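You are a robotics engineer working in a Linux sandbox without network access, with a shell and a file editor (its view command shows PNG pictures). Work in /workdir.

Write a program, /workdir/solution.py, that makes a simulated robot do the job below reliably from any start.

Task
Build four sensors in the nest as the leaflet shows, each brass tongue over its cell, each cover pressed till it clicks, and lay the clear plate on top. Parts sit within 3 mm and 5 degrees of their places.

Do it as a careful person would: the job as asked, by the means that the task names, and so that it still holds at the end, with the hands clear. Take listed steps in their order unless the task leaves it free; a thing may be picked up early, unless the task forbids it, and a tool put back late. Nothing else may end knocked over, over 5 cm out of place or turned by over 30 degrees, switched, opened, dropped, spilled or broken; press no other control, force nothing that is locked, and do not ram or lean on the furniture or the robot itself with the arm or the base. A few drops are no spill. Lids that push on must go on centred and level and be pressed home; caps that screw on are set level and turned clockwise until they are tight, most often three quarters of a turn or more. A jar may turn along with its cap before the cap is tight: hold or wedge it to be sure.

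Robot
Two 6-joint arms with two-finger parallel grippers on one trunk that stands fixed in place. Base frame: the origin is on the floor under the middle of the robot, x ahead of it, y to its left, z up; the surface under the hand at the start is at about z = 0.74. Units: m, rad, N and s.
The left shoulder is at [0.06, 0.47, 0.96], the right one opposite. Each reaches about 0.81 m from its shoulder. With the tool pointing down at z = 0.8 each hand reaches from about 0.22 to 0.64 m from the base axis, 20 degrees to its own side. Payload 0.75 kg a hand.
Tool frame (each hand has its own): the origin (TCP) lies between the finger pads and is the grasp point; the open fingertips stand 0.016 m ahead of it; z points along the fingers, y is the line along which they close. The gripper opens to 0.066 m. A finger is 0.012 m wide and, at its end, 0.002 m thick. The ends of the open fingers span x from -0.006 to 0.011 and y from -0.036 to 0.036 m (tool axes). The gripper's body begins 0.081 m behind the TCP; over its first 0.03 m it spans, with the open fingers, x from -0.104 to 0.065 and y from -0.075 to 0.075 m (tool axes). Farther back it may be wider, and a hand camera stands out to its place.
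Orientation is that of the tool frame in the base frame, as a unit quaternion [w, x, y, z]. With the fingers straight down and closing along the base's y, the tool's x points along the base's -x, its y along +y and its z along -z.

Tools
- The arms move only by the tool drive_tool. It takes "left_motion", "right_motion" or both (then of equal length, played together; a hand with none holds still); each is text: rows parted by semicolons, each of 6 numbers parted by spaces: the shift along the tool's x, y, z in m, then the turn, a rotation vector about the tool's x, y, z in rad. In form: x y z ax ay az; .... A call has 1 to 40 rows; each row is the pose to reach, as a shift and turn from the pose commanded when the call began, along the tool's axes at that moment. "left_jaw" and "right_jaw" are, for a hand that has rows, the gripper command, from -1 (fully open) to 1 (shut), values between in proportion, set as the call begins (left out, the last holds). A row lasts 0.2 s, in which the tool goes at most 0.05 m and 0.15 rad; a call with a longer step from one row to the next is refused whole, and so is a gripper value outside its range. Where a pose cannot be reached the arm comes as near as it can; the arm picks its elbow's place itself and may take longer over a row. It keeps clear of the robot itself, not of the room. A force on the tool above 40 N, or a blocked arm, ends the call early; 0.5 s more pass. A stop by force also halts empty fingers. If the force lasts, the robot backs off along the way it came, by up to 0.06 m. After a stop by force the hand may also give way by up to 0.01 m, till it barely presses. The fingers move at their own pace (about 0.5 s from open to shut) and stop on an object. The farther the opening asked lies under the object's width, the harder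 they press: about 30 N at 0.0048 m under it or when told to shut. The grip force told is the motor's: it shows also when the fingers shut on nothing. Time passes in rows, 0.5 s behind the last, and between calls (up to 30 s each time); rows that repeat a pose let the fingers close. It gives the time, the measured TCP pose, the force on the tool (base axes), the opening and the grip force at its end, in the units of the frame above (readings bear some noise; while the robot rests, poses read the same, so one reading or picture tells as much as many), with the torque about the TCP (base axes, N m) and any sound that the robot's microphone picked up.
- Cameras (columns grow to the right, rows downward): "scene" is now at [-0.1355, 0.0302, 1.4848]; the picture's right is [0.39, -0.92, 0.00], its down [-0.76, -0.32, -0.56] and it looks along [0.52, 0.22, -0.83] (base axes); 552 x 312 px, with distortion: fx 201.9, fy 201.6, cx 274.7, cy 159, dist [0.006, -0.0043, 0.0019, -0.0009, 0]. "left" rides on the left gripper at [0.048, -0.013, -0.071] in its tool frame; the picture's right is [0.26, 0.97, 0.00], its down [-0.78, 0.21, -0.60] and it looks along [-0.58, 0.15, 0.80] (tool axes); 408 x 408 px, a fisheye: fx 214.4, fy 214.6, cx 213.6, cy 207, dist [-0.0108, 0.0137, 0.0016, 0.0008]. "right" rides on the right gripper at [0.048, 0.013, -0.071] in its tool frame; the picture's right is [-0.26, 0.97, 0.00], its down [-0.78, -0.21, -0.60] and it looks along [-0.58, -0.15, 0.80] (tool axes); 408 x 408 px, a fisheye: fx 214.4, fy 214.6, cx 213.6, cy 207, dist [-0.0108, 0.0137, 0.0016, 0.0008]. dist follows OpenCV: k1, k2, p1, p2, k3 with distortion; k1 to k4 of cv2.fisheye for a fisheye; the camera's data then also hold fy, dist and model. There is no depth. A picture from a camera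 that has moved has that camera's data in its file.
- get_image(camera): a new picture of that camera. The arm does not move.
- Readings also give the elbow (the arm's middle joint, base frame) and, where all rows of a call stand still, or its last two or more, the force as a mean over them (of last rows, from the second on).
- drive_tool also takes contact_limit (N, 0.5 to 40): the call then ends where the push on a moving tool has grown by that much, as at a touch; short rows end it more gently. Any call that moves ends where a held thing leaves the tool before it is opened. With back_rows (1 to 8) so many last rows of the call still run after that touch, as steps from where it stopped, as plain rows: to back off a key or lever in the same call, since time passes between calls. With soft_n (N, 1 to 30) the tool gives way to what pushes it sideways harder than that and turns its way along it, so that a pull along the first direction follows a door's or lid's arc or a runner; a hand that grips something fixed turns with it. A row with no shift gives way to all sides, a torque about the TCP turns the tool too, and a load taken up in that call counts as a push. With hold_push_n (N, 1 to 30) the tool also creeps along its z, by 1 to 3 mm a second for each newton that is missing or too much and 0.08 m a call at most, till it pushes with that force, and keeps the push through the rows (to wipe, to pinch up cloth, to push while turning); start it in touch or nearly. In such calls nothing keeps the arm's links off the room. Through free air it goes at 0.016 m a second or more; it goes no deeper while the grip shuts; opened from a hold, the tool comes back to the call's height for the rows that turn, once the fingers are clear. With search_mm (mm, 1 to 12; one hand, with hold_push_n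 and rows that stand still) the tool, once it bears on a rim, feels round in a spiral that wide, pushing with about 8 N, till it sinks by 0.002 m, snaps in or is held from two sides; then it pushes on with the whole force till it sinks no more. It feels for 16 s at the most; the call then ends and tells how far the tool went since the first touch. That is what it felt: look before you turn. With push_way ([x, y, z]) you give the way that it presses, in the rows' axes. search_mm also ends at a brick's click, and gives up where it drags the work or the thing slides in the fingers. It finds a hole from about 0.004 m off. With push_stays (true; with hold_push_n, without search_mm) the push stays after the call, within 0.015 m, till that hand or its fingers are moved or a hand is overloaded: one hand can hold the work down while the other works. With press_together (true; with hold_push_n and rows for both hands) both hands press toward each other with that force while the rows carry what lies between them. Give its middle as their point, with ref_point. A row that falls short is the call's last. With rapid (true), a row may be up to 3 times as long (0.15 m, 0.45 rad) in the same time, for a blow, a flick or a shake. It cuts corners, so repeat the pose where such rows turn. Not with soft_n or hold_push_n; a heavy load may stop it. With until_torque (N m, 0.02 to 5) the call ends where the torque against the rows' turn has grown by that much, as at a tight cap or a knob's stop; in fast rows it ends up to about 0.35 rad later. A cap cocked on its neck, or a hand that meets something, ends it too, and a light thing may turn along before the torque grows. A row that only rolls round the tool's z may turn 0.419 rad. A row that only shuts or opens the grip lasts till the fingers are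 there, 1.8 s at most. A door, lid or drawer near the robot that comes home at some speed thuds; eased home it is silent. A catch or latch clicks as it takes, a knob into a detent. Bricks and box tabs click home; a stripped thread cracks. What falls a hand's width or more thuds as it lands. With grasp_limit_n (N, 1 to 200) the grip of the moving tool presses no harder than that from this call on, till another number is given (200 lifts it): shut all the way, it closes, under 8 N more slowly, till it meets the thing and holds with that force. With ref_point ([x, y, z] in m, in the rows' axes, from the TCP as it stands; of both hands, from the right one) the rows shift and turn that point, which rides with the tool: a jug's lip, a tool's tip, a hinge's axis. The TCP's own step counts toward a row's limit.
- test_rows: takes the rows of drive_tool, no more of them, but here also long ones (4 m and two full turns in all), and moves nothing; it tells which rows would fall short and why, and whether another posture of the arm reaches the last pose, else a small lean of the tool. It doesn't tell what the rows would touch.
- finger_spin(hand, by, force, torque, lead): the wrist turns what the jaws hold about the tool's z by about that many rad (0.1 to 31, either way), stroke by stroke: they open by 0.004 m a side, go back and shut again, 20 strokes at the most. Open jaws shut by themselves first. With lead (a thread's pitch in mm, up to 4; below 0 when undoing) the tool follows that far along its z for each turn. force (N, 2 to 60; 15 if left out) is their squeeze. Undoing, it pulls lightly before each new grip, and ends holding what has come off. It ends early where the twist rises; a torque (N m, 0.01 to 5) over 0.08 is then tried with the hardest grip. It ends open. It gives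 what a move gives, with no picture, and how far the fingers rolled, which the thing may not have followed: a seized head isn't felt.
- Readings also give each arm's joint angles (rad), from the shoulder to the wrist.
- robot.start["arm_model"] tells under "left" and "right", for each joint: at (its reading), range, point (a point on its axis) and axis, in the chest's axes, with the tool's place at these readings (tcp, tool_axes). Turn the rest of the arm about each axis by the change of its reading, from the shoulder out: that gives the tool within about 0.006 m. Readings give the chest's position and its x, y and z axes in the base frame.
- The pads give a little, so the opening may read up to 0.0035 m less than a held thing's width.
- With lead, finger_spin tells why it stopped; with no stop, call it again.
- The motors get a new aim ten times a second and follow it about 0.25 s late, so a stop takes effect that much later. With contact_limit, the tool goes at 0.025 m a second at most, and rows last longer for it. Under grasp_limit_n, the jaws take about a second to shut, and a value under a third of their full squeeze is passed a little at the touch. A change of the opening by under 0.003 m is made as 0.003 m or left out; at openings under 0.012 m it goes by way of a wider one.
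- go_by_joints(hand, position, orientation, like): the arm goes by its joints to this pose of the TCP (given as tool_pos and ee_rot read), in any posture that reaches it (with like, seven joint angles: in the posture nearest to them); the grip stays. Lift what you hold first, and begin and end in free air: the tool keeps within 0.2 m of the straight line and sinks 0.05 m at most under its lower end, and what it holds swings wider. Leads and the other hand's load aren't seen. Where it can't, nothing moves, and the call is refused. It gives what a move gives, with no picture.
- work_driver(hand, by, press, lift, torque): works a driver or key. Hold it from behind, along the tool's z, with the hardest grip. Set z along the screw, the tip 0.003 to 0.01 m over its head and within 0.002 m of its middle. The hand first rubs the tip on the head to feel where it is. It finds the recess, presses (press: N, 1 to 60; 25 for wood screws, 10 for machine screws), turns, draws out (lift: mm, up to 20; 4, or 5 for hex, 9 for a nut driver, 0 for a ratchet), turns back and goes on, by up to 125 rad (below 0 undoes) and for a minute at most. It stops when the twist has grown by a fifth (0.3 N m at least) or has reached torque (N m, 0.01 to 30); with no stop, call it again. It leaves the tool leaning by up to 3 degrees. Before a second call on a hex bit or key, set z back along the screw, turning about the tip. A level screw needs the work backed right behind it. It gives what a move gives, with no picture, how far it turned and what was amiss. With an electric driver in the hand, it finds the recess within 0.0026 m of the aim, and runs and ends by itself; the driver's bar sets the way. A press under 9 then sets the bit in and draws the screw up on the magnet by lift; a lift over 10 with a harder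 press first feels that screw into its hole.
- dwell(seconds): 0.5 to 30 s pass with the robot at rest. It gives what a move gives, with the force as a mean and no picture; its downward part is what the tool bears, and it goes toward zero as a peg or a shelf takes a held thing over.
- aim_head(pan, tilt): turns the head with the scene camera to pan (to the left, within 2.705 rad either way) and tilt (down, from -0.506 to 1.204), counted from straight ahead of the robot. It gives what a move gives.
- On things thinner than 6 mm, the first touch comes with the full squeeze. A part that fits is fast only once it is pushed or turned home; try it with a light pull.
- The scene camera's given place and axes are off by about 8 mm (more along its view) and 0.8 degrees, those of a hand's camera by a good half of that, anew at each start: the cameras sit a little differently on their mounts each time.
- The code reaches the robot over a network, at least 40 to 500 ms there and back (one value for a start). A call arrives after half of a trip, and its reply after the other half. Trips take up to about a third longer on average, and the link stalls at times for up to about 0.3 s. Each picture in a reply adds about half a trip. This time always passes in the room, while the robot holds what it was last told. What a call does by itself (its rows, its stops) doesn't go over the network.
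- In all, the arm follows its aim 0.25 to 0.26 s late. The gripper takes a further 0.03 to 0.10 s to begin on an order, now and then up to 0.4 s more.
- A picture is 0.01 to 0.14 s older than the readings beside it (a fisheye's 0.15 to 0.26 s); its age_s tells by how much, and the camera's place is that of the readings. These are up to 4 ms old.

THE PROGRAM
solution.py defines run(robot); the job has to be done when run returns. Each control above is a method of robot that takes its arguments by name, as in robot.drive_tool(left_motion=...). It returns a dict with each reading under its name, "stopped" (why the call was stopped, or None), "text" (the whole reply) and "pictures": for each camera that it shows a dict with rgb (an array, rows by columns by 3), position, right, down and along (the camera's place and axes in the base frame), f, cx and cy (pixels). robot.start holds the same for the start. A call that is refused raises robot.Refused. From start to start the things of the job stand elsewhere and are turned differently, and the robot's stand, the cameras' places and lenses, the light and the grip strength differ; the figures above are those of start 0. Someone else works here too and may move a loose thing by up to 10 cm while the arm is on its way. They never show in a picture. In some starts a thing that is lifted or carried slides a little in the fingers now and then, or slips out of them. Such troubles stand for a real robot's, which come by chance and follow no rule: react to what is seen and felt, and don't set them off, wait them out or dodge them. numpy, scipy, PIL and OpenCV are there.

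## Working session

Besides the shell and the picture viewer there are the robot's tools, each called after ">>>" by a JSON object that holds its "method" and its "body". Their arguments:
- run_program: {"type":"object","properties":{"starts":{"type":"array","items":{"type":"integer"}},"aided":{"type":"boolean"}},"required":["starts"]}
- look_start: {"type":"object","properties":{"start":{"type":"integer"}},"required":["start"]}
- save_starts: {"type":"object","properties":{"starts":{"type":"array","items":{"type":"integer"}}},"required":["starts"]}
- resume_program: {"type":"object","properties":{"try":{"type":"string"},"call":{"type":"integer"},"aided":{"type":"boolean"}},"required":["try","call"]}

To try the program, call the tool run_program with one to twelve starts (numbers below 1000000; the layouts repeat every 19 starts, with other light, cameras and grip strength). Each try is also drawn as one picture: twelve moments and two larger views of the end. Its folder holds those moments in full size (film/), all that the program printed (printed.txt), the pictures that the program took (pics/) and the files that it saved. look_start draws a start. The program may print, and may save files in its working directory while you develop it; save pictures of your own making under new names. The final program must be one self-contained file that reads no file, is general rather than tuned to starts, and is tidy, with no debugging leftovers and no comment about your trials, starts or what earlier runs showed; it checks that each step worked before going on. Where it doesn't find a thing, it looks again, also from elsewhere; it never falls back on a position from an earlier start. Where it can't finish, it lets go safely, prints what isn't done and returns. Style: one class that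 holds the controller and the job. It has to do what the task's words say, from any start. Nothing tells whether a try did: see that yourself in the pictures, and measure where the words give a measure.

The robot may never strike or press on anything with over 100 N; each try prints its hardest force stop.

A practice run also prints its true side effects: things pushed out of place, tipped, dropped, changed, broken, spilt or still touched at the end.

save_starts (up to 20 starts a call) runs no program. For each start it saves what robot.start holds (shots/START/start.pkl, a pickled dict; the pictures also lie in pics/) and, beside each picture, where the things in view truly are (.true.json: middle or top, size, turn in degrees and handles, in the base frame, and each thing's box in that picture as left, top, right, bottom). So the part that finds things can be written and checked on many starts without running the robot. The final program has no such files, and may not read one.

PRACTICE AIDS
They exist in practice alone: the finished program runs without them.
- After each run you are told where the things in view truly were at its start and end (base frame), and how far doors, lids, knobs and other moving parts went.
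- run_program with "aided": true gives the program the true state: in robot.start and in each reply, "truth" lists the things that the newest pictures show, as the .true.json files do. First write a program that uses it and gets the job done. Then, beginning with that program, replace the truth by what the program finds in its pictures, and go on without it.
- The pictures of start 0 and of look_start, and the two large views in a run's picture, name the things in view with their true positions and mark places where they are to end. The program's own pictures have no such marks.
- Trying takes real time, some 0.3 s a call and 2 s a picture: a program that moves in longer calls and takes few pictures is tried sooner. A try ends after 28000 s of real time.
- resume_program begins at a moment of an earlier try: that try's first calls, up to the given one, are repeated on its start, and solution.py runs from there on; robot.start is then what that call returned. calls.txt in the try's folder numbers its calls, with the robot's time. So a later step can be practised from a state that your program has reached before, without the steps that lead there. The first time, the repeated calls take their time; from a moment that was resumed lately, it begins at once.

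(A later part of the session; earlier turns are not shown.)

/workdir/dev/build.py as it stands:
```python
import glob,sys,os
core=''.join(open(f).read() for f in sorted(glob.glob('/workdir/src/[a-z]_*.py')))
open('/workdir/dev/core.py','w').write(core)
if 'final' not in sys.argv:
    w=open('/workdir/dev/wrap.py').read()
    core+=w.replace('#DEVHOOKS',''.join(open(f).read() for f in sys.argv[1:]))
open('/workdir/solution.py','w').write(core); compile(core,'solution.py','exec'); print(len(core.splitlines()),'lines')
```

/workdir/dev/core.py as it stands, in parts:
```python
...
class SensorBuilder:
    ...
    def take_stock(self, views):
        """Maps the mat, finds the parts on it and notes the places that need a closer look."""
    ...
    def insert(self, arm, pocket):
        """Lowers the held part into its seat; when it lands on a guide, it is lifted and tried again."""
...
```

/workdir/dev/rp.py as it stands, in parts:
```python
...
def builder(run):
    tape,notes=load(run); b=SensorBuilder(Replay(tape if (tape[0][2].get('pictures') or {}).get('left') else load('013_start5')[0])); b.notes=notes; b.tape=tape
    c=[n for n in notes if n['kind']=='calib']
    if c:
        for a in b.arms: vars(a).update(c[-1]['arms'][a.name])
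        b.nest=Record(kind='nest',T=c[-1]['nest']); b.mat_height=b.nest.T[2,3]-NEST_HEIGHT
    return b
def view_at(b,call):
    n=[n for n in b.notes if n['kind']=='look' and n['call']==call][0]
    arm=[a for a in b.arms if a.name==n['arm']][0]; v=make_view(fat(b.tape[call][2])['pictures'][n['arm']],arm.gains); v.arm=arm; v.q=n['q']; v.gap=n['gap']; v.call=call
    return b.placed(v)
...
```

```bash
cd /workdir && cat > tmp/t134.py <<'E'
import sys,os; sys.path.insert(0,'/workdir/dev')
from rp import *
b=builder('044_start134'); c=[n for n in b.notes if n['kind']=='calib'][-1]['call']
V=[view_at(b,n['call']) for n in b.notes if n['kind']=='look' and n['call']<=c]
b.take_stock(V)
print([(k,np.round(p*1e3)) for k,p in b.missing])
E
python3 tmp/t134.py; cat src/f_ctl.py
```

```text
[('module', array([326.,  32., 749.])), ('module', array([ 317., -202.,  750.])), ('module', array([332.,  66., 747.]))]

# ---------------------------------------------------------------- the controller and the job

# The leaflet's steps, each as a kind of part and the pockets that get one.
STEPS = (("shell", (0, 1, 2, 3)), ("cell", (0,)), ("module", (0,)), ("cover", (0,)),
         ("cell", (1, 2, 3)), ("module", (1, 2, 3)), ("cover", (1, 2, 3)), ("plate", (0,)))
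RELAY_COST = 4.0
PADS = TIP + np.array([[0, -0.02, 0], [0, 0.02, 0]])
PRESSES = (8, 14, 18, 21, 24, 27, 30, 33, 36)
MOST_SETBACKS, MOST_SURVEYS, MOST_ATTEMPTS, MOST_LANDINGS, MOST_PULLS, MOST_SHOVES = 40, 6, 100, 12, 6, 8
MOST_LAG, LEEWAY, FOOTING, HANDY = 6 * MM, 37 * MM, 40 * MM, 2.0
NEST_SURE, LEANING = 0.3, 0.15
NUDGES = np.array([[0, 0, 7], [4, 0, 4], [-4, 0, 4], [0, 4, 4], [0, -4, 4]]) * MM
TURNABOUT = np.array([0.002, 0.001, 0.001, 0.004, 0.004, 0.004])


class Mishap(Exception):
    """A step went wrong in a way that can be made good."""


class CannotFinish(Exception):
    """The job can't be carried on."""


class SensorBuilder:
    """Drives both arms, keeps track of the things on the bench and does the job."""

    def __init__(self, robot):
        self.robot, self.reading = robot, robot.start
        self.arms = [self.new_arm("left", -1), self.new_arm("right", 1)]
        self.nest, self.mat_height, self.far_edge = None, MAT_HEIGHT, 0.68
        self.loose, self.sensors, self.disturbed = [], [{} for _ in POCKETS], set()
        self.missing, self.attempts, self.surveys, self.pulls, self.shoves = [], [], 0, 0, 0
        self.nest_lost = self.snapped = False
        self.mat = self.taken = self.nest_home = None
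        self.posts = np.zeros(MAP.shape[:2], bool)

    def new_arm(self, name, side):
        arm = Record(name=name, side=side, shoulder=np.array([0.06, -0.47 * side, 0.96]), offset=np.zeros(6),
                     command=None, goal=None, way=np.zeros(6), adrift=False, held=None, parked=True)
        view = make_view(self.reading["pictures"][name])
        arm.mount, arm.gains = inverse(self.read_pose(arm)) @ view.T, white_balance(view)
        return arm

    # ------------------------------------------------------------ moving

    def read_pose(self, arm):
        w, x, y, z = self.reading[arm.name + "_ee_rot"]
        return pose(self.reading[arm.name + "_tool_pos"], Rotation.from_quat([x, y, z, w]).as_matrix())

    def gap(self, arm):
        return self.reading[arm.name + "_finger_gap"]

    def joints(self, arm):
        return joints_for(arm, self.read_pose(arm)) + arm.offset

    def tool(self, arm):
        return tool_pose(arm, self.joints(arm))

    def anchor(self, arm, T):
        """Goes to a pose given outright, so that the pose from which rows count is known."""
        x, y, z, w = Rotation.from_matrix(T[:3, :3]).as_quat()
        self.reading = self.robot.go_by_joints(
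            hand=arm.name, position=T[:3, 3].tolist(), orientation=[float(w), float(x), float(y), float(z)],
            like=np.insert(joints_for(arm, T), 2, 0).tolist())
        arm.command, arm.goal, arm.adrift = T, self.joints(arm), False

    def regain(self, arm):
        """Backs off upward after a stop and anchors the arm anew."""
        self.lift(arm, 0.06, 0.01)
        try:
            self.anchor(arm, arm.command)
        except self.robot.Refused:
            self.lift(arm, 0.06, 0.01)
            self.anchor(arm, PARKED[arm.name])

    def send(self, arm, aims, gap=None):
        """Plays joint aims as rows."""
        rows, last = [], arm.command
        for aim in aims:
            start = joints_for(arm, last)
            step = change(last, tool_pose(arm, aim))
            count = int(max(norm(step[:3]) / 0.04, np.abs(aim - start).sum() / 0.2, norm(step[3:]) / 0.125)) + 1
            rows += [tool_pose(arm, start + (aim - start) * (k + 1) / count) for k in range(count)]
            last = rows[-1]
        for first in range(0, len(rows), 40):
            batch = rows[first:first + 40]
            motion = "; ".join(" ".join(f"{value:.6f}" for value in change(arm.command, T)) for T in batch)
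            order = {arm.name + "_motion": motion}
            if gap is not None:
                order[arm.name + "_jaw"] = float(np.clip(1 - 2 * gap / WIDEST, -1, 1))
            self.reading = self.robot.drive_tool(**order)
            arm.command = batch[-1]
            self.snapped |= "snap" in (self.reading.get("heard") or "")
            if trouble := self.reading["stopped"] or next((key for key in self.reading if "out of reach" in key), None):
                arm.command, arm.goal, arm.adrift = self.read_pose(arm), self.joints(arm), True
                raise Mishap(trouble.split(";")[0])

    def follow(self, arm, path, gap=None):
        """Follows joint angles, leading each joint by as much as its load and friction hold it back."""
        aims = []
        for q in path:
            arm.way, arm.goal = np.clip(arm.way + (q - arm.goal) / TURNABOUT, -1, 1), q
            sag, friction = droop(arm, q)
            aims.append(within_reach(q - arm.offset - sag + friction * arm.way))
        self.send(arm, aims + aims[-1:], gap)

    def glide(self, arm, T, step=8 * MM, gap=None):
        """Moves the tool in a straight line to a pose."""
        start = tool_pose(arm, arm.goal)
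        way = change(start, T)
        count = int(max(norm(way[:3]) / step, norm(way[3:]) / 0.08)) + 1
        self.follow(arm, [joints_for(arm, changed(start, way * (k + 1) / count)) for k in range(count)], gap)

    def lift(self, arm, height, step=4 * MM, gap=None):
        self.glide(arm, drawn_in(arm, raised(tool_pose(arm, arm.goal), height)), step, gap)

    def set_gap(self, arm, gap):
        self.send(arm, [joints_for(arm, arm.command)] * 4, gap)

    @staticmethod
    def way_down(arm, drop, points, shifts, axes, step):
        """Poses that lower the tool while the wrist alone, which sticks least, shifts these points of it sideways."""
        rows = np.vstack([axes.T[:2] @ jacobian(arm, arm.goal, point)[:3, 3:] for point in points])
        wrist = np.linalg.solve(rows.T @ rows + np.eye(3) * 1e-4, rows.T @ shifts[:, :2].ravel())
        start = tool_pose(arm, arm.goal + np.r_[0, 0, 0, wrist])
        drop += (apply(start, points) - apply(tool_pose(arm, arm.goal), points)).mean(0) @ axes[:, 2]
        return [pose(-axes[:, 2] * depth) @ start for depth in np.linspace(0, drop, int(abs(drop) / step) + 2)[1:]]

    def home_in(self, arm, T, points, gains=(1.0, 0.7, 0.5, 0.5, 0.5, 0.5)):
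        """Comes down onto a pose in ever shorter steps, which average out the tremor; false if it is held up."""
        axes = approach_axes(T)
        for k, gain in enumerate(gains):
            miss = (apply(self.tool(arm), points) - apply(T, points)) @ axes
            above = miss[:, 2].mean()
            if k >= 2 and abs(above) < 1.2 * MM and norm(miss[:, :2]).max() < 1.0 * MM:
                break
            lag = apply(self.tool(arm), points) - apply(tool_pose(arm, arm.goal), points)
            if lag.mean(0) @ axes[:, 2] > MOST_LAG:
                return False
            drop = min(0.55 * above + 1 * MM, above) * (abs(above) > 1.2 * MM)
            path = self.way_down(arm, drop, points, -gain * miss, axes, 1.5 * MM)
            self.follow(arm, [joints_for(arm, S) for S in path])
        return True

    def land(self, arm, T, points):
        """Comes down the last bit, slanting inward, since an arm that bears on something slides outward."""
        miss = apply(self.tool(arm), points) - apply(T, points)
        path = self.way_down(arm, min(miss[:, 2].mean() + 1 * MM, 10 * MM), points, -0.3 * miss, np.eye(3), 0.7 * MM)
        inward = unit((arm.shoulder - T[:3, 3]) * (1, 1, 0))
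        slants = [0.28 * max(4 * MM - S[2, 3] + path[-1][2, 3], 0) for S in path]
        self.follow(arm, [joints_for(arm, pose(inward * slant) @ S) for slant, S in zip(slants, path)])

    def aloft(self, arm, T):
        """The pose, raised over all that stands on the bench and kept off the leaflet behind it."""
        points = OPEN_GRIPPER.at if arm.held is None else np.vstack(
            [OPEN_GRIPPER.at, apply(arm.held.grip, SHAPES[arm.held.kind].at)])
        points = apply(T, points)
        rise = max(self.mat_height + NEST_HEIGHT + PIN_HEIGHT + 0.018 - points[:, 2].min(), 0)
        back = max((points[:, 0] - 0.4 * (points[:, 2] + rise - self.mat_height)).max() - self.far_edge, 0)
        return drawn_in(arm, pose((-back, 0, rise)) @ T)

    def travel(self, arm, T, gap=None):
        """Goes up, across and down to a pose, with the other arm out of the way."""
        for other in self.arms:
            if other is not arm and not other.parked:
                self.park(other)
        arm.parked = False
        here, there = tool_pose(arm, arm.goal), self.aloft(arm, T)
        start, end = joints_for(arm, self.aloft(arm, here)), joints_for(arm, there)
        if norm(tool_pose(arm, start)[:3, 3] - here[:3, 3]) > 4 * MM:
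            self.glide(arm, tool_pose(arm, start), step=0.02)
        count = int(np.abs(end - start).max() / 0.1) + 1
        across = [tool_pose(arm, start + (end - start) * (k + 1) / count) for k in range(count)]
        self.follow(arm, [joints_for(arm, self.aloft(arm, S)) for S in across], gap)
        if norm(self.tool(arm)[:3, 3] - there[:3, 3]) > 9 * MM:
            self.anchor(arm, arm.command)
        if norm(there[:3, 3] - T[:3, 3]) > 1 * MM:
            self.glide(arm, T, step=0.015)

    def park(self, arm):
        arm.parked = True
        self.travel(arm, PARKED[arm.name])
        arm.parked = True

    # ------------------------------------------------------------ looking

    def look(self, arm):
        view = make_view(self.robot.get_image(camera=arm.name)["pictures"][arm.name], arm.gains)
        view.arm, view.q, view.gap = arm, self.joints(arm) - arm.offset, self.gap(arm)
        return self.placed(view)

    @staticmethod
    def placed(view):
        """Gives a view its camera's pose and its gripper's mask, by the arm's present calibration."""
        arm = view.arm
        view.T = arm.mount
        view.between = view.lit & ~silhouette(view, BODY_IN_VIEW.solids, 3)
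        view.free = view.between & ~silhouette(view, finger_shape(view.gap).solids, 3)
        view.T, view.blurred = tool_pose(arm, view.q + arm.offset) @ arm.mount, {}
        return view

    def viewpoint(self, arm, point, distance, twist, lean=0.0):
        """A tool pose well above the bench from which the camera sees the point clear of the fingers."""
        outward = np.arctan2(*(point - arm.shoulder)[1::-1])
        for tilt in np.arange(lean, 1.0, 0.05):
            aimed = flat(*point, outward) @ about(1, -tilt) @ about(2, twist) @ about(1, 0.15) @ DOWN
            for away in np.arange(distance, 0.4, 0.01):
                T = aimed @ pose(-arm.mount[:3, 3] - away * CLEAR_SIGHT)
                if apply(T, OPEN_GRIPPER.at)[:, 2].min() > self.mat_height + 0.1:
                    break
            if reachable(arm, T, 0.012):
                return T
        return None

    def look_at(self, arm, point, stations):
        """Pictures of a point from those stations (distance, twist, lean) that the arm can reach."""
        for station in stations:
            if (T := self.viewpoint(arm, point, *station)) is not None:
                self.travel(arm, self.aloft(arm, T), WIDEST if arm.held is None else None)
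                yield self.look(arm)

    def nearest_arm(self, point):
        return min(self.arms, key=lambda arm: norm(point - arm.shoulder) + 0.03 * arm.parked)

    def survey(self, arm):
        """Pictures of this arm's half of the bench; each new survey is taken from other places."""
        views, aside = [], (0, 1, -1)[self.surveys % 3]
        for x, y, twist, lean in SURVEY:
            point = np.array([x - 0.02 * aside, -arm.side * (y + 0.05 * aside), self.mat_height])
            outward = np.arctan2(*(point - arm.shoulder)[1::-1])
            views += self.look_at(arm, point, [(0.225, arm.side * (twist + 0.4 * aside) - outward, lean)])
        return views

    # ------------------------------------------------------------ calibrating

    def calibrate_mount(self, arm, views):
        """Finds where the camera sits on the gripper from the fingers' outlines."""
        plain = [Record(**{**vars(view), "T": arm.mount, "free": view.lit, "blurred": {}}) for view in views]
        fingers, cov = finger_shape(views[0].gap), spread(6 * MM, 6 * MM, 0.006, 0.006)
        shifts = grid((12 * MM, 1.5 * MM), (12 * MM, 1.5 * MM), (9 * MM, 3 * MM))
        found = best_of(fit(plain, fingers, T, cov, (5, 4, 3, 2, 2), np.eye(4))
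                        for view in plain[:3] for T in search(view, fingers, [np.eye(4)], shifts, keep=2))
        arm.mount = arm.seen_mount = inverse(found.T) @ arm.mount
        arm.mount_cov = found.cov * len(views) + spread(0.1 * MM, 0.1 * MM, 0.001, 0.001)
        return found.score

    def spot_nest(self, view, cov):
        """Finds the nest anywhere in a view, starting from pairs of its red arrows."""
        height = self.mat_height + NEST_HEIGHT
        arrows, guesses = red_marks(view, height), []
        known = [apply(pocket, ARROW_MIDDLE) for pocket in POCKETS]
        for k, a in enumerate(arrows):
            for b in arrows[:k]:
                for c, d in ((0, 1), (1, 0), (0, 2), (2, 0), (0, 3), (1, 2)):
                    if abs(norm(b - a) / norm(known[d] - known[c]) - 1) < 0.16:
                        yaw = np.arctan2(*(b - a)[1::-1]) - np.arctan2(*(known[d] - known[c])[1::-1])
                        guesses.append(flat(*(a + b) / 2, yaw) @ pose(-(known[c] + known[d]) / 2))
        guesses.sort(key=lambda T: -sum(min(norm(apply(T, known) - a)) < 0.02 for a in arrows))
        return best_of(fit([view], SHAPES["nest"], T, cov, (14, 10, 8, 6, 4, 3, 2, 2)) for T in guesses[:6])

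    def calibrate_joints(self, sightings):
        """Finds the joints' offsets, the cameras' mounts and the nest's pose that best explain the sightings."""
        first = levelled(self.nest.T)

        def unpack(x):
            for k, arm in enumerate(self.arms):
                arm.offset = x[12 * k:12 * k + 6]
                arm.mount = inverse(changed(np.eye(4), x[12 * k + 6:12 * k + 12])) @ arm.seen_mount
            self.nest.T = first @ flat(*x[24:])

        def misfit(x):
            unpack(x)
            terms = [[(self.nest.T[2, 3] - NEST_HEIGHT - MAT_HEIGHT) / 0.01]]
            for k, arm in enumerate(self.arms):
                terms += [arm.offset / 0.04, whiten(arm.mount_cov) @ x[12 * k + 6:12 * k + 12]]
            for view, seen, weight in sightings:
                camera = tool_pose(view.arm, view.q + view.arm.offset) @ view.arm.mount
                terms.append(weight @ change(camera @ seen, self.nest.T))
            return np.concatenate(terms)

        result = least_squares(misfit, np.zeros(28), loss="soft_l1", f_scale=2.0, x_scale=0.01)
        unpack(result.x)
        self.mat_height = self.nest.T[2, 3] - NEST_HEIGHT
        return np.sqrt(np.mean(result.fun[25:] ** 2))

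    def sight_nest(self, views):
        """The views that show the nest well, each with the nest's pose in its camera's axes and a weight."""
        sightings = []
        for view in views:
            found = self.spot_nest(self.placed(view), spread(0.03, 0.02, 0.08, 0.15))
            if found.score > 0.33 and found.amount > 150:
                weight = whiten(4 * found.cov + spread(0.6 * MM, 0.6 * MM, 0.003, 0.003))
                self.nest = self.nest or Record(T=found.T)
                sightings.append((view, inverse(view.T) @ nearest_half_turn(found.T, self.nest.T), weight))
        return sightings

    def get_bearings(self):
        """Surveys the bench, finds the nest and calibrates both arms on it; gives the pictures taken."""
        for arm in self.arms:
            self.anchor(arm, PARKED[arm.name])
        while self.surveys < 3:
            views, self.nest, fingers_seen = [], None, True
            for arm in self.arms:
                own = self.survey(arm)
                fingers_seen &= self.calibrate_mount(arm, own) > 0.35
                views += own
            self.surveys += 1
            sightings = self.sight_nest(views)
            if sightings and fingers_seen:
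                middle = self.nest.T[:3, 3]
                near = [view for arm in self.arms[::-1] for view in self.look_at(arm, middle, CALIBRATION_VIEWS)]
                sightings += self.sight_nest(near)
                fewest = min(sum(view.arm is arm for view, _, _ in sightings) for arm in self.arms)
                if fewest >= 3 and self.calibrate_joints(sightings) < 1.8:
                    return [self.placed(view) for view in views + near]
        raise CannotFinish("the nest was not found")
```

```bash
cd /workdir && python3 dev/build.py final && python3 dev/lint.py && cp -r src tmp/src_045 && sed -n 1,560p solution.py
```

```text
2100 lines
unused globals ['run']
unknown self. set() unused methods set() unused attrs set()
long lines []
"""Builds four sensors in the nest as the leaflet shows and lays the clear plate on top.

The arms' readings are several degrees off, so all fine work is done by sight: outline models of
the parts are fitted to the hand cameras' pictures, and a held part is steered relative to the seat
that shows in the same picture. Poses are 4 x 4 matrices; units are m, rad, N and s.
"""
from contextlib import suppress
from functools import lru_cache
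from itertools import islice, product
from types import SimpleNamespace as Record

import cv2
import numpy as np
from scipy.optimize import least_squares
from scipy.spatial.transform import Rotation

MM = 0.001
DEG = np.pi / 180
UP = np.array([0.0, 0.0, 1.0])


# ---------------------------------------------------------------- poses

def pose(place=(0, 0, 0), turn=(0, 0, 0)):
    """The pose with this place and this rotation vector or matrix."""
    T = np.eye(4)
    T[:3, :3] = turn if np.ndim(turn) == 2 else cv2.Rodrigues(np.array(turn, float))[0]
    T[:3, 3] = place
    return T


def about(axis, angle):
    """A turn, or a stack of turns, about the x, y or z axis (0, 1, 2)."""
    T, a, b = np.zeros(np.shape(angle) + (4, 4)), (axis + 1) % 3, (axis + 2) % 3
    T[..., axis, axis] = T[..., 3, 3] = 1
    T[..., a, a] = T[..., b, b] = np.cos(angle)
    T[..., b, a] = np.sin(angle)
    T[..., a, b] = -T[..., b, a]
    return T


def flat(x, y, z, yaw=0.0):
    return pose((x, y, z)) @ about(2, yaw)


def raised(T, height):
    return pose(UP * height) @ T


def inverse(T):
    return pose(-T[:3, 3] @ T[:3, :3], T[:3, :3].T)


def apply(T, points):
    return np.asarray(points) @ T[:3, :3].T + T[:3, 3]


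def change(start, end):
    """The shift and rotation vector that lead from one pose to another, in the first one's axes."""
    T = inverse(start) @ end
    return np.r_[T[:3, 3], Rotation.from_matrix(T[:3, :3]).as_rotvec()]


def changed(T, step):
    return T @ pose(step[:3], step[3:])


def yaw_of(T):
    return np.arctan2(T[1, 0] - T[0, 1], T[0, 0] + T[1, 1])


def slope_of(T):
    return np.arccos(np.clip(T[2, 2], -1, 1))


def levelled(T):
    return flat(*T[:3, 3], yaw_of(T))


def nearest_half_turn(T, like):
    """Of the two poses of a thing that looks the same turned by half, the one more like another."""
    return T if T[:3, 0] @ like[:3, 0] > 0 else T @ about(2, np.pi)


def norm(v):
    return np.linalg.norm(v, axis=-1)


def unit(v):
    return v / np.maximum(norm(v), 1e-12)[..., None]


# ---------------------------------------------------------------- the arms' kinematics

UPPER_ARM = np.array([0.05955, 0.0, 0.3])
FOREARM = 0.3
HAND = 0.1997
FLANGE = about(1, np.pi / 2)
DOWN = about(1, np.pi)
WRIST_REACH = 0.600
JOINT_LOW = np.array([-2.9, -1.7, 0.3, -2.0, 0.3, -2.97])
JOINT_HIGH = np.array([2.9, 1.15, 2.9, 2.0, 2.12, 2.97])
STIFFNESS = np.array([43, 265, 227, 15, 37, 15])


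def tool_pose(arm, q):
    T = pose(arm.shoulder) @ about(2, arm.side * q[..., 0]) @ about(1, q[..., 1]) @ pose(UPPER_ARM)
    T = T @ about(1, q[..., 2] - np.pi / 2) @ pose((FOREARM, 0, 0))
    T = T @ about(0, arm.side * q[..., 3]) @ about(1, q[..., 4]) @ about(0, arm.side * q[..., 5])
    return T @ pose((HAND, 0, 0)) @ FLANGE


def joints_for(arm, T):
    """Joint angles (elbow up) for one tool pose or a stack of them; beyond reach the elbow is straight."""
    wrist = T[..., :3, 3] - HAND * T[..., :3, 2] - arm.shoulder
    d, upper = norm(wrist), norm(UPPER_ARM)
    heading = np.arctan2(wrist[..., 1], wrist[..., 0])
    rise = np.arcsin(wrist[..., 2] / d)
    first = rise + np.arccos(np.clip((upper ** 2 + d ** 2 - FOREARM ** 2) / (2 * upper * d), -1, 1))
    second = rise - np.arccos(np.clip((FOREARM ** 2 + d ** 2 - upper ** 2) / (2 * FOREARM * d), -1, 1))
    lift = np.arctan2(UPPER_ARM[2], UPPER_ARM[0]) - first
    along = np.stack([np.cos(heading) * np.cos(second), np.sin(heading) * np.cos(second), np.sin(second)], -1)
    across = np.stack([-np.sin(heading), np.cos(heading), 0 * heading], -1)
    M = np.stack([along, across, np.cross(along, across)], -2) @ T[..., :3, :3] @ FLANGE[:3, :3].T
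    return np.stack([arm.side * heading, lift, np.pi / 2 - second - lift,
                     arm.side * np.arctan2(M[..., 1, 0], -M[..., 2, 0]), np.arccos(np.clip(M[..., 0, 0], -1, 1)),
                     arm.side * np.arctan2(M[..., 0, 1], M[..., 0, 2])], -1)


def stretch(arm, T):
    """The distance from the shoulder to the wrist."""
    return norm(T[..., :3, 3] - HAND * T[..., :3, 2] - arm.shoulder)


def reachable(arm, T, spare=0.0):
    q = joints_for(arm, T) - arm.offset
    bend = q[..., 2] - np.arctan2(UPPER_ARM[0], UPPER_ARM[2])
    span = (norm(UPPER_ARM) + FOREARM) * np.cos(bend / 2)
    within = ((q > JOINT_LOW + 10 * spare) & (q < JOINT_HIGH - 10 * spare)).all(-1)
    return within & (np.maximum(span, stretch(arm, T)) < WRIST_REACH - spare)


def jacobian(arm, q, point):
    """How each joint shifts a point of the tool (rows 0 to 2) and turns it (rows 3 to 5), in base axes."""
    T = tool_pose(arm, q) @ pose(point)
    J = np.array([change(T, tool_pose(arm, q + step) @ pose(point)) for step in np.eye(6) * 1e-5]).T * 1e5
    return np.vstack([T[:3, :3] @ J[:3], T[:3, :3] @ J[3:]])


# ---------------------------------------------------------------- shapes (given in mm)
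# A shape is a set of convex solids and of points along their edges. Each point knows the way its
# edge runs, the two faces that meet there, how well it shows as an outline (rim) and as an inner
# edge (crease), and, if that is known, how the colour changes across it going outward (tint).

RED, GOLD, SHINY, DARK = (-0.7, 0.7, 0.3), (-0.7, -0.2, 0.9), (-0.8, -0.3, 0.4), (0.4, 0.4, 0.4)
FIELDS = ("at", "way", "face", "other", "out", "rim", "crease", "length", "tint")


def oblong(x0, x1, y0, y1, radius=0.0):
    corners = np.array([[x1, y1], [x0, y1], [x0, y0], [x1, y0]], float)
    if not radius:
        return corners
    centres = corners - radius * np.sign(corners - corners.mean(0))
    angles = (np.arange(4)[:, None] + np.linspace(0, 1, 5)) * np.pi / 2
    return (centres[:, None] + radius * np.stack([np.cos(angles), np.sin(angles)], -1)).reshape(-1, 2)


def circle(radius, x=0.0, sides=24):
    angles = np.arange(sides) * 2 * np.pi / sides
    return radius * (1 + 3.3 / sides ** 2) * np.c_[np.cos(angles), np.sin(angles)] + (x, 0)


def ring(outline, z):
    return np.c_[outline, np.full(len(outline), z)]


def edge_points(start, end, face, other, rim, crease, tint, spacing):
    length = norm(end - start)
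    count = np.maximum(1, np.round(length / (spacing * MM))).astype(int)
    i = np.repeat(np.arange(len(start)), count)
    share = (np.arange(len(i)) - np.repeat(np.cumsum(count) - count, count) + 0.5) / count[i]
    return Record(at=start[i] + (end - start)[i] * share[:, None], way=unit(end - start)[i], face=face[i],
                  other=other[i], out=unit(face + other)[i], rim=np.full(len(i), float(rim)),
                  crease=(crease * np.ones(len(start)))[i], length=(length / count)[i],
                  tint=np.tile(np.array(tint, float), (len(i), 1)), solids=[])


def loft(rings, T=np.eye(4), rim=1.0, crease=0.5, tint=(0, 0, 0), spacing=2.0):
    """The convex solid between two rings of corners."""
    V = np.array([apply(T, r * MM) for r in rings])
    W = np.roll(V, -1, 1)
    sides = unit(np.cross(W[1] - V[0], V[1] - W[0]))
    bottom, top = (np.tile(sign * unit(np.cross(V[k], W[k]).sum(0)), (len(sides), 1)) for k, sign in ((0, -1), (1, 1)))
    face, other = np.vstack([bottom, sides, sides]), np.vstack([sides, top, np.roll(sides, 1, 0)])
    shape = edge_points(np.vstack([V[0], V[1], V[0]]), np.vstack([W[0], W[1], V[1]]), face, other,
                        rim, ((face * other).sum(1) < 0.8) * crease * rim, tint, spacing)
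    normals, corners = np.vstack([sides, bottom[:1], top[:1]]), V.reshape(-1, 3)
    shape.solids = [Record(planes=np.c_[normals, -(corners @ normals.T).max(0)], corners=corners)]
    return shape


def prism(outline, z0, z1, T=np.eye(4), **look):
    return loft([ring(outline, z0), ring(outline, z1)], T, **look)


def mark(outline, z, T=np.eye(4), rim=2.0, tint=(0, 0, 0)):
    """A flat, coloured patch on a top face."""
    corners, up = apply(T, ring(outline, z + 0.1) * MM), np.tile(T[:3, 2], (len(outline), 1))
    shape = edge_points(corners, np.roll(corners, -1, 0), up, up, rim, rim, tint, 2.0)
    shape.out = np.cross(shape.way, T[:3, 2])
    return shape


def joined(shapes):
    return Record(solids=sum((s.solids for s in shapes), []),
                  **{name: np.concatenate([getattr(s, name) for s in shapes]) for name in FIELDS})


def moved_solids(solids, T):
    back = inverse(T)
    return [Record(planes=s.planes @ back, corners=apply(T, s.corners)) for s in solids]


def moved(shape, T):
    copy = Record(**vars(shape))
    copy.at, copy.solids = apply(T, shape.at), moved_solids(shape.solids, T)
    for name in ("way", "face", "other", "out"):
        setattr(copy, name, getattr(shape, name) @ T[:3, :3].T)
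    return copy


def brackets(half_x, half_y, thick, leg, z0, z1, T, rim):
    """Four L-shaped walls round the corners of a pocket."""
    walls = []
    for a, b in oblong(-1, 1, -1, 1):
        for along_x, along_y in ((leg, 0), (0, leg)):
            xs = sorted((a * (half_x - along_x), a * (half_x + thick)))
            ys = sorted((b * (half_y - along_y), b * (half_y + thick)))
            walls.append(prism(oblong(*xs, *ys), z0, z1, T, rim=rim))
    return walls


NEST_HEIGHT, NEST_HALF = 14 * MM, np.array([119.7, 84.3]) * MM
PIN_X, PIN_HEIGHT = 103 * MM, 42 * MM
POCKETS = [flat(x * 47.5 * MM, y * 33.4 * MM, 0, (1 - y) * np.pi / 2) for x, y in ((-1, 1), (1, 1), (-1, -1), (1, -1))]
ARROW = np.array([[3.9, 24.5], [3.9, 36.2], [9.3, 36.2], [0, 48.4], [-9.3, 36.2], [-3.9, 36.2], [-3.9, 24.5]])
ARROW_MIDDLE = np.array([0, 35.9 * MM, 0])
LEDGE, FLOOR, CELL_X, MODULE_X = 7.0, 9.7, -17.7, 15.15
VENT = mark(circle(1.9, sides=10), 12, tint=DARK)


def nest_shape():
    slab = prism(oblong(*np.outer(NEST_HALF, (-1, 1)).ravel() / MM), -14, 0, crease=1.0, spacing=3.0)
    slab.rim, slab.crease = (weight * (slab.at[:, 2] > -0.1 * MM) for weight in (slab.rim, slab.crease))
    pieces = [slab] + [prism(circle(3.9, side * PIN_X / MM, 12), 0, 40.5, rim=0.5) for side in (-1, 1)]
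    for pocket in POCKETS:
        pieces += [mark(ARROW, 0, pocket, tint=RED)] + brackets(37.7, 18.55, 2.4, 14, 0, 5, pocket, 0.5)
    return joined(pieces)


def shell_shape(stem_weight=1):
    pieces = [prism(oblong(-36.35, 36.35, -17.05, 17.05, 7.8), 0, LEDGE, crease=0.3),
              prism(oblong(-33.6, 33.6, -14.8, 14.8, 5.3), LEDGE, FLOOR, rim=0.3),
              mark(circle(7.15, CELL_X), FLOOR, tint=SHINY), prism(oblong(-8.9, 8.9, 17, 21.4), 1, 6.7, rim=0.3)]
    pieces += [prism(oblong(13.1, 15.1, -3.1, 3.1), FLOOR, FLOOR + 3, flat(CELL_X * MM, 0, 0, angle * DEG), rim=0.5)
               for angle in (45, 135, 225, 315)]
    pieces += brackets(12.15, 11.05, 1.7, 5.7, FLOOR, FLOOR + 3, pose((MODULE_X * MM, 0, 0)), 0.5)
    stem = pose((0, 18.6 * MM, 6 * MM)) @ about(0, 0.347 - np.pi / 2)
    pieces += [prism(circle(radius, sides=12), z0, z1, stem, rim=rim * stem_weight, crease=0)
               for radius, z0, z1, rim in ((6.75, 2, 22.7, 0.7), (6.35, 22.7, 30, 0.3), (3.5, 30, 40.7, 0.7))]
    return joined(pieces)


def cell_shape():
    disc = prism(circle(12.15), 0, 5, crease=1.0)
    disc.rim *= np.where(disc.at[:, 2] > 0.1 * MM, 1.0, 0.3)
    return joined([disc])


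def module_shape():
    board = prism(oblong(-13.25, 13.25, -11.7, 11.7), 3.5, 5.1, crease=0)
    foot = prism(oblong(-11, 11, -10, 10), 0, 3.5, rim=0.1)
    tongue = prism(oblong(-28.1, -8, -3.05, 3.05), 5.4, 6, crease=0, tint=GOLD)
    return joined([board, foot, prism(oblong(-0.8, 9.1, -7, 7), 5.1, 7.65), tongue])


def cover_shape():
    return joined([prism(oblong(-36.55, 36.55, -17.2, 17.2, 7.7), 0, 12, crease=0.7), VENT])


def plate_shape():
    sheet = prism(oblong(-114, 114, -39.9, 39.9), 0, 12, crease=1.0, spacing=4.0)
    holes = [mark(circle(5.1, side * PIN_X / MM, 12), 12, rim=1.0) for side in (-1, 1)]
    return joined([sheet, prism(circle(14.7), 12, 34.7, rim=2.0, crease=0.15)] + holes)


TIP = np.array([3.1 * MM, 0, 16 * MM])


@lru_cache(64)
def finger_shape(gap):
    """Both fingers, in tool axes."""
    pieces = []
    for side in (1, -1):
        half = gap / MM / 2
        rings = [np.array([[x1, side * (half + outer), z], [x0, side * (half + outer), z],
                           [x0, side * (half + inner), z], [x1, side * (half + inner), z]])[::side]
                 for x0, x1, inner, outer, z in ((-23.3, 19.8, 5.7, 28.1, -44), (-1.7, 7.9, 0.15, 1.9, 15.75))]
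        finger = loft(rings, crease=0, tint=DARK, spacing=1.5)
        finger.rim *= finger.at[:, 2] > -40 * MM
        root = prism(oblong(-27, 27, *sorted((side * (half + 3.5), side * (half + 31.5)))), -81, -45, rim=0, spacing=5)
        pieces += [finger, root]
    return joined(pieces)


def upright(kind):
    """The kind of a part, whichever way up it lies."""
    return kind.removeprefix("upturned ")


SHAPES = dict(nest=nest_shape(), shell=shell_shape(), cell=cell_shape(), module=module_shape(),
              cover=cover_shape(), plate=plate_shape())

# A part that has fallen on its face counts as a kind of its own; these are the poses in which they rest.
UPTURNS = dict(shell=pose((0, 0, 15 * MM)) @ about(0, 10 * DEG) @ DOWN, module=pose((0, 0, 7.65 * MM)) @ DOWN)
SHAPES["upturned shell"] = moved(shell_shape(stem_weight=2), UPTURNS["shell"])
SHAPES["upturned module"] = moved(SHAPES["module"], UPTURNS["module"])
GRIPPER_BODY = joined([prism(oblong(*across), *along, spacing=5) for across, along in (
    ((-38, 42, -68, 68), (-115, -78)), ((38, 64, -26, 26), (-88, -63)), ((-106, -38, -44, 44), (-137, -96)))])
BODY_IN_VIEW = prism(oblong(-200, -60, -150, 150), -50, -42, spacing=100)


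# ---------------------------------------------------------------- fitting shapes to pictures
# A view is a hand camera's picture with the camera's pose T, the picture's colour gradients and a
# mask (free) of the pixels that the gripper itself doesn't cover.

CONTRAST = np.array([[1 / 3, 1 / 3, 1 / 3], [1.5, -1.5, 0], [0.75, 0.75, -1.5]], np.float32)


def make_view(picture, gains=(1, 1, 1)):
    """A view of a picture whose colour channels are scaled by these gains; a clipped channel stays the brightest."""
    rgb = picture["rgb"] * np.array(gains, np.float32)
    rgb = np.where(picture["rgb"] >= 250, rgb.max(-1, keepdims=True), rgb).round().clip(0, 255).astype(np.uint8)
    axes = Rotation.from_matrix(np.c_[picture["right"], picture["down"], picture["along"]]).as_matrix()
    view = Record(rgb=rgb, T=pose(picture["position"], axes), focal=np.array([picture["f"], picture["fy"]]),
                  centre=np.array([picture["cx"], picture["cy"]]), bend=np.array(picture["dist"]))
    smooth = cv2.GaussianBlur(view.rgb.astype(np.float32), (0, 0), 0.6)
    view.slopes = [cv2.Sobel(smooth, cv2.CV_32F, 1 - k, k, scale=1 / 8) for k in (0, 1)]
    rows, columns = np.indices(view.rgb.shape[:2])
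    view.lit = np.hypot(columns - view.centre[0], rows - view.centre[1]) < 1.11 * view.focal[0]
    view.free, view.blurred, view.colours = view.lit, {}, colour_classes(view.rgb)
    return view


def to_pixels(view, points):
    """Where points given in the camera's axes show in its fisheye picture."""
    radius = np.maximum(norm(points[..., :2]), 1e-12)
    angle = np.arctan2(radius, points[..., 2])
    scale = angle * np.polyval([*view.bend[::-1], 1], angle ** 2) / radius
    return points[..., :2] * scale[..., None] * view.focal + view.centre


def project(view, points):
    return to_pixels(view, apply(inverse(view.T), points))


def on_plane(view, pixels, z):
    """Where the rays through these pixels meet the level plane at height z."""
    way = (np.asarray(pixels, float) - view.centre) / view.focal
    angle = bent = norm(way)
    for _ in range(8):
        angle = bent / np.polyval([*view.bend[::-1], 1], np.minimum(angle, 1.2) ** 2)
    rays = np.concatenate([unit(way) * np.sin(angle)[..., None], np.cos(angle)[..., None]], -1) @ view.T[:3, :3].T
    return view.T[:3, 3] + rays * ((z - view.T[2, 3]) / np.minimum(rays[..., 2:], -0.02))


def sample(image, pixels, how=cv2.INTER_LINEAR):
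    pixels = np.asarray(pixels, np.float32)
    grid = pixels.reshape(-1, pixels.shape[-2], 2)
    return cv2.remap(image, grid, None, how).reshape(pixels.shape[:-1] + image.shape[2:])


def is_free(view, pixels):
    return sample(view.free.astype(np.uint8), pixels, cv2.INTER_NEAREST) > 0


def silhouette(view, solids, margin):
    """The mask of the pixels that these solids cover, widened by some pixels."""
    mask = np.zeros(view.free.shape, np.uint8)
    for solid in solids:
        points = apply(inverse(view.T), solid.corners)
        hull = cv2.convexHull((points[:, :2] / np.maximum(points[:, 2:], 2 * MM)).astype(np.float32))[:, 0]
        rays = unit(ring(hull, 1.0))
        outline = rays[:, None] + (np.roll(rays, -1, 0) - rays)[:, None] * np.linspace(0, 1, 12)[:, None]
        cv2.fillPoly(mask, [np.round(to_pixels(view, outline.reshape(-1, 3))).astype(np.int32)], 1)
    return cv2.dilate(mask, cv2.getStructuringElement(cv2.MORPH_ELLIPSE, (2 * margin + 1,) * 2)) > 0


def hidden(points, eye, solids):
    """Which points the solids hide from the eye."""
    covered = np.zeros(len(points), bool)
    distance, way = norm(eye - points), unit(eye - points)
    for solid in solids:
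        middle = solid.corners.mean(0)
        near = np.flatnonzero(way @ unit(eye - middle) > np.sqrt(max(
            1 - (norm(solid.corners - middle).max() / norm(eye - middle)) ** 2, 0)) - 1e-4)
        height = points[near] @ solid.planes[:, :3].T + solid.planes[:, 3] + 0.05 * MM
        rate = way[near] @ solid.planes[:, :3].T
        meets = -height / np.where(np.abs(rate) < 1e-9, 1e-9, rate)
        enters = np.where(rate < 0, meets, 0).max(1, initial=0)
        leaves = np.minimum(np.where(rate >= 0, meets, 9).min(1), distance[near])
        covered[near] |= leaves - enters > 0.4 * MM
    return covered


def edges_in_view(view, shape, T, others=()):
    """The indices and weights of the shape's edge points that should show."""
    eye = apply(inverse(T), view.T[:3, 3])
    first, second = (((eye - shape.at) * face).sum(1) > 0 for face in (shape.face, shape.other))
    weight = np.where(first != second, shape.rim, (first & second) * shape.crease)
    i = np.flatnonzero(weight > 0)
    i = i[is_free(view, project(view, apply(T, shape.at[i])))]
    i = i[~hidden(shape.at[i], eye, shape.solids)]
    i = i[~hidden(apply(T, shape.at[i]), view.T[:3, 3], others)]
    return i, weight[i]


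def edge_pixels(view, shape, T, i):
    """Each edge point's pixel, outward normal there, length in pixels, and how its pixel moves with it."""
    seen = inverse(view.T) @ T
    points = apply(seen, shape.at[i])
    pixels = to_pixels(view, points)
    rate = (to_pixels(view, points[:, None] + 1e-5 * seen[:3, :3].T) - pixels[:, None]) * 1e5
    along, outward = (np.einsum("ni,nij->nj", way[i], rate) for way in (shape.way, shape.out))
    normal = unit(along)[:, ::-1] * (-1, 1)
    normal *= np.where((normal * outward).sum(1) < 0, -1, 1)[:, None]
    return pixels, normal, norm(along) * shape.length[i], rate


def edge_strength(slopes, pixels, normal, tint, how):
    """How strong an edge across the normal each pixel shows, and how well it runs the right way."""
    right, down = (sample(slope, pixels, how) for slope in slopes)
    across = right * normal[..., :1] + down * normal[..., 1:]
    size, askew = norm(across @ CONTRAST.T), norm((down * normal[..., :1] - right * normal[..., 1:]) @ CONTRAST.T)
    strength = np.where(tint.any(-1), np.maximum((across * tint).sum(-1), 0), size)
    return strength, size ** 2 / (size ** 2 + 2 * askew ** 2 + 1e-6)


def match_edges(view, shape, T, i, reach):
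    """How far along its normal each point finds its edge, how clear that is, and how the pose moves it."""
    pixels, normal, length, rate = edge_pixels(view, shape, T, i)
    steps = np.arange(-reach - 0.5, reach + 0.75, 0.5)
    strength, aligned = edge_strength(view.slopes, pixels[:, None] + steps[:, None] * normal[:, None],
                                      normal[:, None], shape.tint[i, None], cv2.INTER_CUBIC)
    before, here, after = strength[:, :-2], strength[:, 1:-1], strength[:, 2:]
    clear = here / (here + 6) * aligned[:, 1:-1] * (here >= before) * (here > after) * (here > 1.5)
    best = np.arange(len(i)), (clear * np.exp(-(steps[1:-1] / reach) ** 2)).argmax(1)
    curve = np.minimum(before[best] - 2 * here[best] + after[best], -1e-6)
    offset = steps[best[1] + 1] + 0.25 * np.clip((before[best] - after[best]) / curve, -1, 1)
    pull = np.einsum("nij,nj->ni", rate, normal)
    return offset, clear[best], np.minimum(length, 4) / 3, np.c_[pull, np.cross(shape.at[i], pull)]


def spread(shift, lift, tilt, yaw):
    """The covariance of a pose with these deviations along and about its level and upright axes."""
    return np.diag(np.array([shift, shift, lift, tilt, tilt, yaw]) ** 2)


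def fit(views, shape, T, cov, reaches=(4, 3, 2, 2), expected=None, others=(), slack=0.0):
    """Refines the pose T, expected with covariance cov; each camera may be off by slack."""
    expected, prior, size = T if expected is None else expected, np.linalg.inv(cov), 6 + 3 * len(views)
    for turn, reach in enumerate(reaches):
        if turn in (0, 2):
            shown = [edges_in_view(view, shape, T, others) for view in views]
            if sum(len(i) for i, _ in shown) < 8:
                return Record(T=T, cov=cov, score=0.0, amount=0.0)
            shifts = np.zeros(size - 6)
        rows = []
        for k, (view, (i, weight)) in enumerate(zip(views, shown)):
            if len(i):
                own = slice(3 * k, 3 * k + 3)
                offset, clear, share, rate = match_edges(view, shape, T @ pose(shifts[own]), i, reach)
                extra = np.zeros((len(i), size - 6))
                extra[:, own] = rate[:, :3]
                rows.append(np.c_[offset, clear, share * weight, rate, extra])
        offset, clear, weight, *_ = (table := np.vstack(rows)).T
        J, step = table[:, 3:], np.zeros(size)
        hold = np.eye(size) / max(slack, 1e-7) ** 2
        hold[:6, :6] = prior
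        for k in range(5):
            trust = weight * clear / (1 + ((offset - J @ step) / max(0.5, reach / (1.5 + k))) ** 2) ** 2
            trust = trust / max(0.5, reach / 4) ** 2
            system = J.T @ (J * trust[:, None]) + hold
            step = np.linalg.solve(system, J.T @ (trust * offset) - hold @ np.r_[change(expected, T), shifts])
        T, shifts = changed(T, step[:6]), shifts + step[6:]
    score = (weight * clear * np.exp(-(offset - J @ step) ** 2 / 0.8)).sum() / weight.sum()
    return Record(T=T, cov=np.linalg.inv(system)[:6, :6], score=score, amount=weight.sum())


def grid(*axes):
    """All combinations of (half range, step) along some axes."""
    ticks = [np.arange(-round(half / step), round(half / step) + 1) * step for half, step in axes]
    return np.stack(np.meshgrid(*ticks), -1).reshape(-1, len(axes))


def sweep(view, shape, T, shifts, blur, others=()):
    """The edge strength under the shape's outline for each of these shifts (in base axes) of its pose."""
    i, weight = edges_in_view(view, shape, T, others)
    if len(i) < 8:
        return np.zeros(len(shifts))
    if blur not in view.blurred:
        view.blurred[blur] = [cv2.GaussianBlur(slope * view.free[..., None], (0, 0), blur) * (1 + blur)
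                              for slope in view.slopes]
    _, normal, length, _ = edge_pixels(view, shape, T, i)
    total = np.cumsum(weight * np.minimum(length, 4))
    pick = np.searchsorted(total, (np.arange(100) + 0.5) / 100 * total[-1])
    pixels = project(view, apply(T, shape.at[i[pick]]) + shifts[:, None])
    strength, aligned = edge_strength(view.blurred[blur], pixels, normal[pick], shape.tint[i[pick]], cv2.INTER_LINEAR)
    return (strength / (strength + 10) * aligned).mean(1)


def search(view, shape, poses, shifts, blur=1.5, keep=3, others=()):
    """The few best, clearly different, among all these poses with all these shifts."""
    scores = np.array([sweep(view, shape, T, shifts, blur, others) for T in poses])
    marks, found, outlines = shape.at[::max(1, len(shape.at) // 12)], [], []
    for k in np.argsort(-scores.ravel())[:200]:
        T = pose(shifts[k % len(shifts)]) @ poses[k // len(shifts)]
        outline = project(view, apply(T, marks))
        if all(norm(outline - other).mean() > 2.5 * blur for other in outlines):
            found.append(T)
            outlines.append(outline)
            if len(found) == keep:
                break
    return found


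def best_of(fits):
    return max(fits, key=lambda result: result.score, default=Record(score=0.0, amount=0.0))


# ---------------------------------------------------------------- finding things by colour

MAT_HEIGHT = 0.75
CLEAR_SIGHT = np.array([-np.sin(0.22), 0, np.cos(0.22)])
SURVEY = ((0.46, 0.44, -1.57, 0), (0.46, 0.24, -1.57, 0), (0.46, 0.04, -1.57, 0),
          (0.58, 0.14, 0, 0), (0.58, 0.36, 0, 0), (0.36, 0.34, 0, 0), (0.35, 0.08, 0.4, 0))
CALIBRATION_VIEWS = ((0.2, -2.2, 0.1), (0.17, -1.0, 0.55), (0.17, 0.1, 0.0), (0.17, 1.1, 0.55), (0.2, 2.3, 0.1))
ALL_ROUND = ((0.2, -1.8, 0.0), (0.2, 0.0, 0.0), (0.2, 1.8, 0.0), (0.17, 0.0, 0.45))
CLOSE_VIEWS = ((0.12, 1.6, 0.35), (0.12, -1.6, 0.35), (0.12, 0.0, 0.6))


def whiten(cov):
    return np.linalg.inv(np.linalg.cholesky(cov))


def red_marks(view, z):
    """The middles of the red patches on the plane at height z that are as large as the nest's arrows."""
    r, g, b = np.moveaxis(cv2.GaussianBlur(view.rgb.astype(np.float32), (0, 0), 0.8), -1, 0)
    red = (r - 2 * g + b > 0.1 * (r + g + b) + 6) & (r > 1.25 * g) & (r > b) & view.free
    marks = []
```

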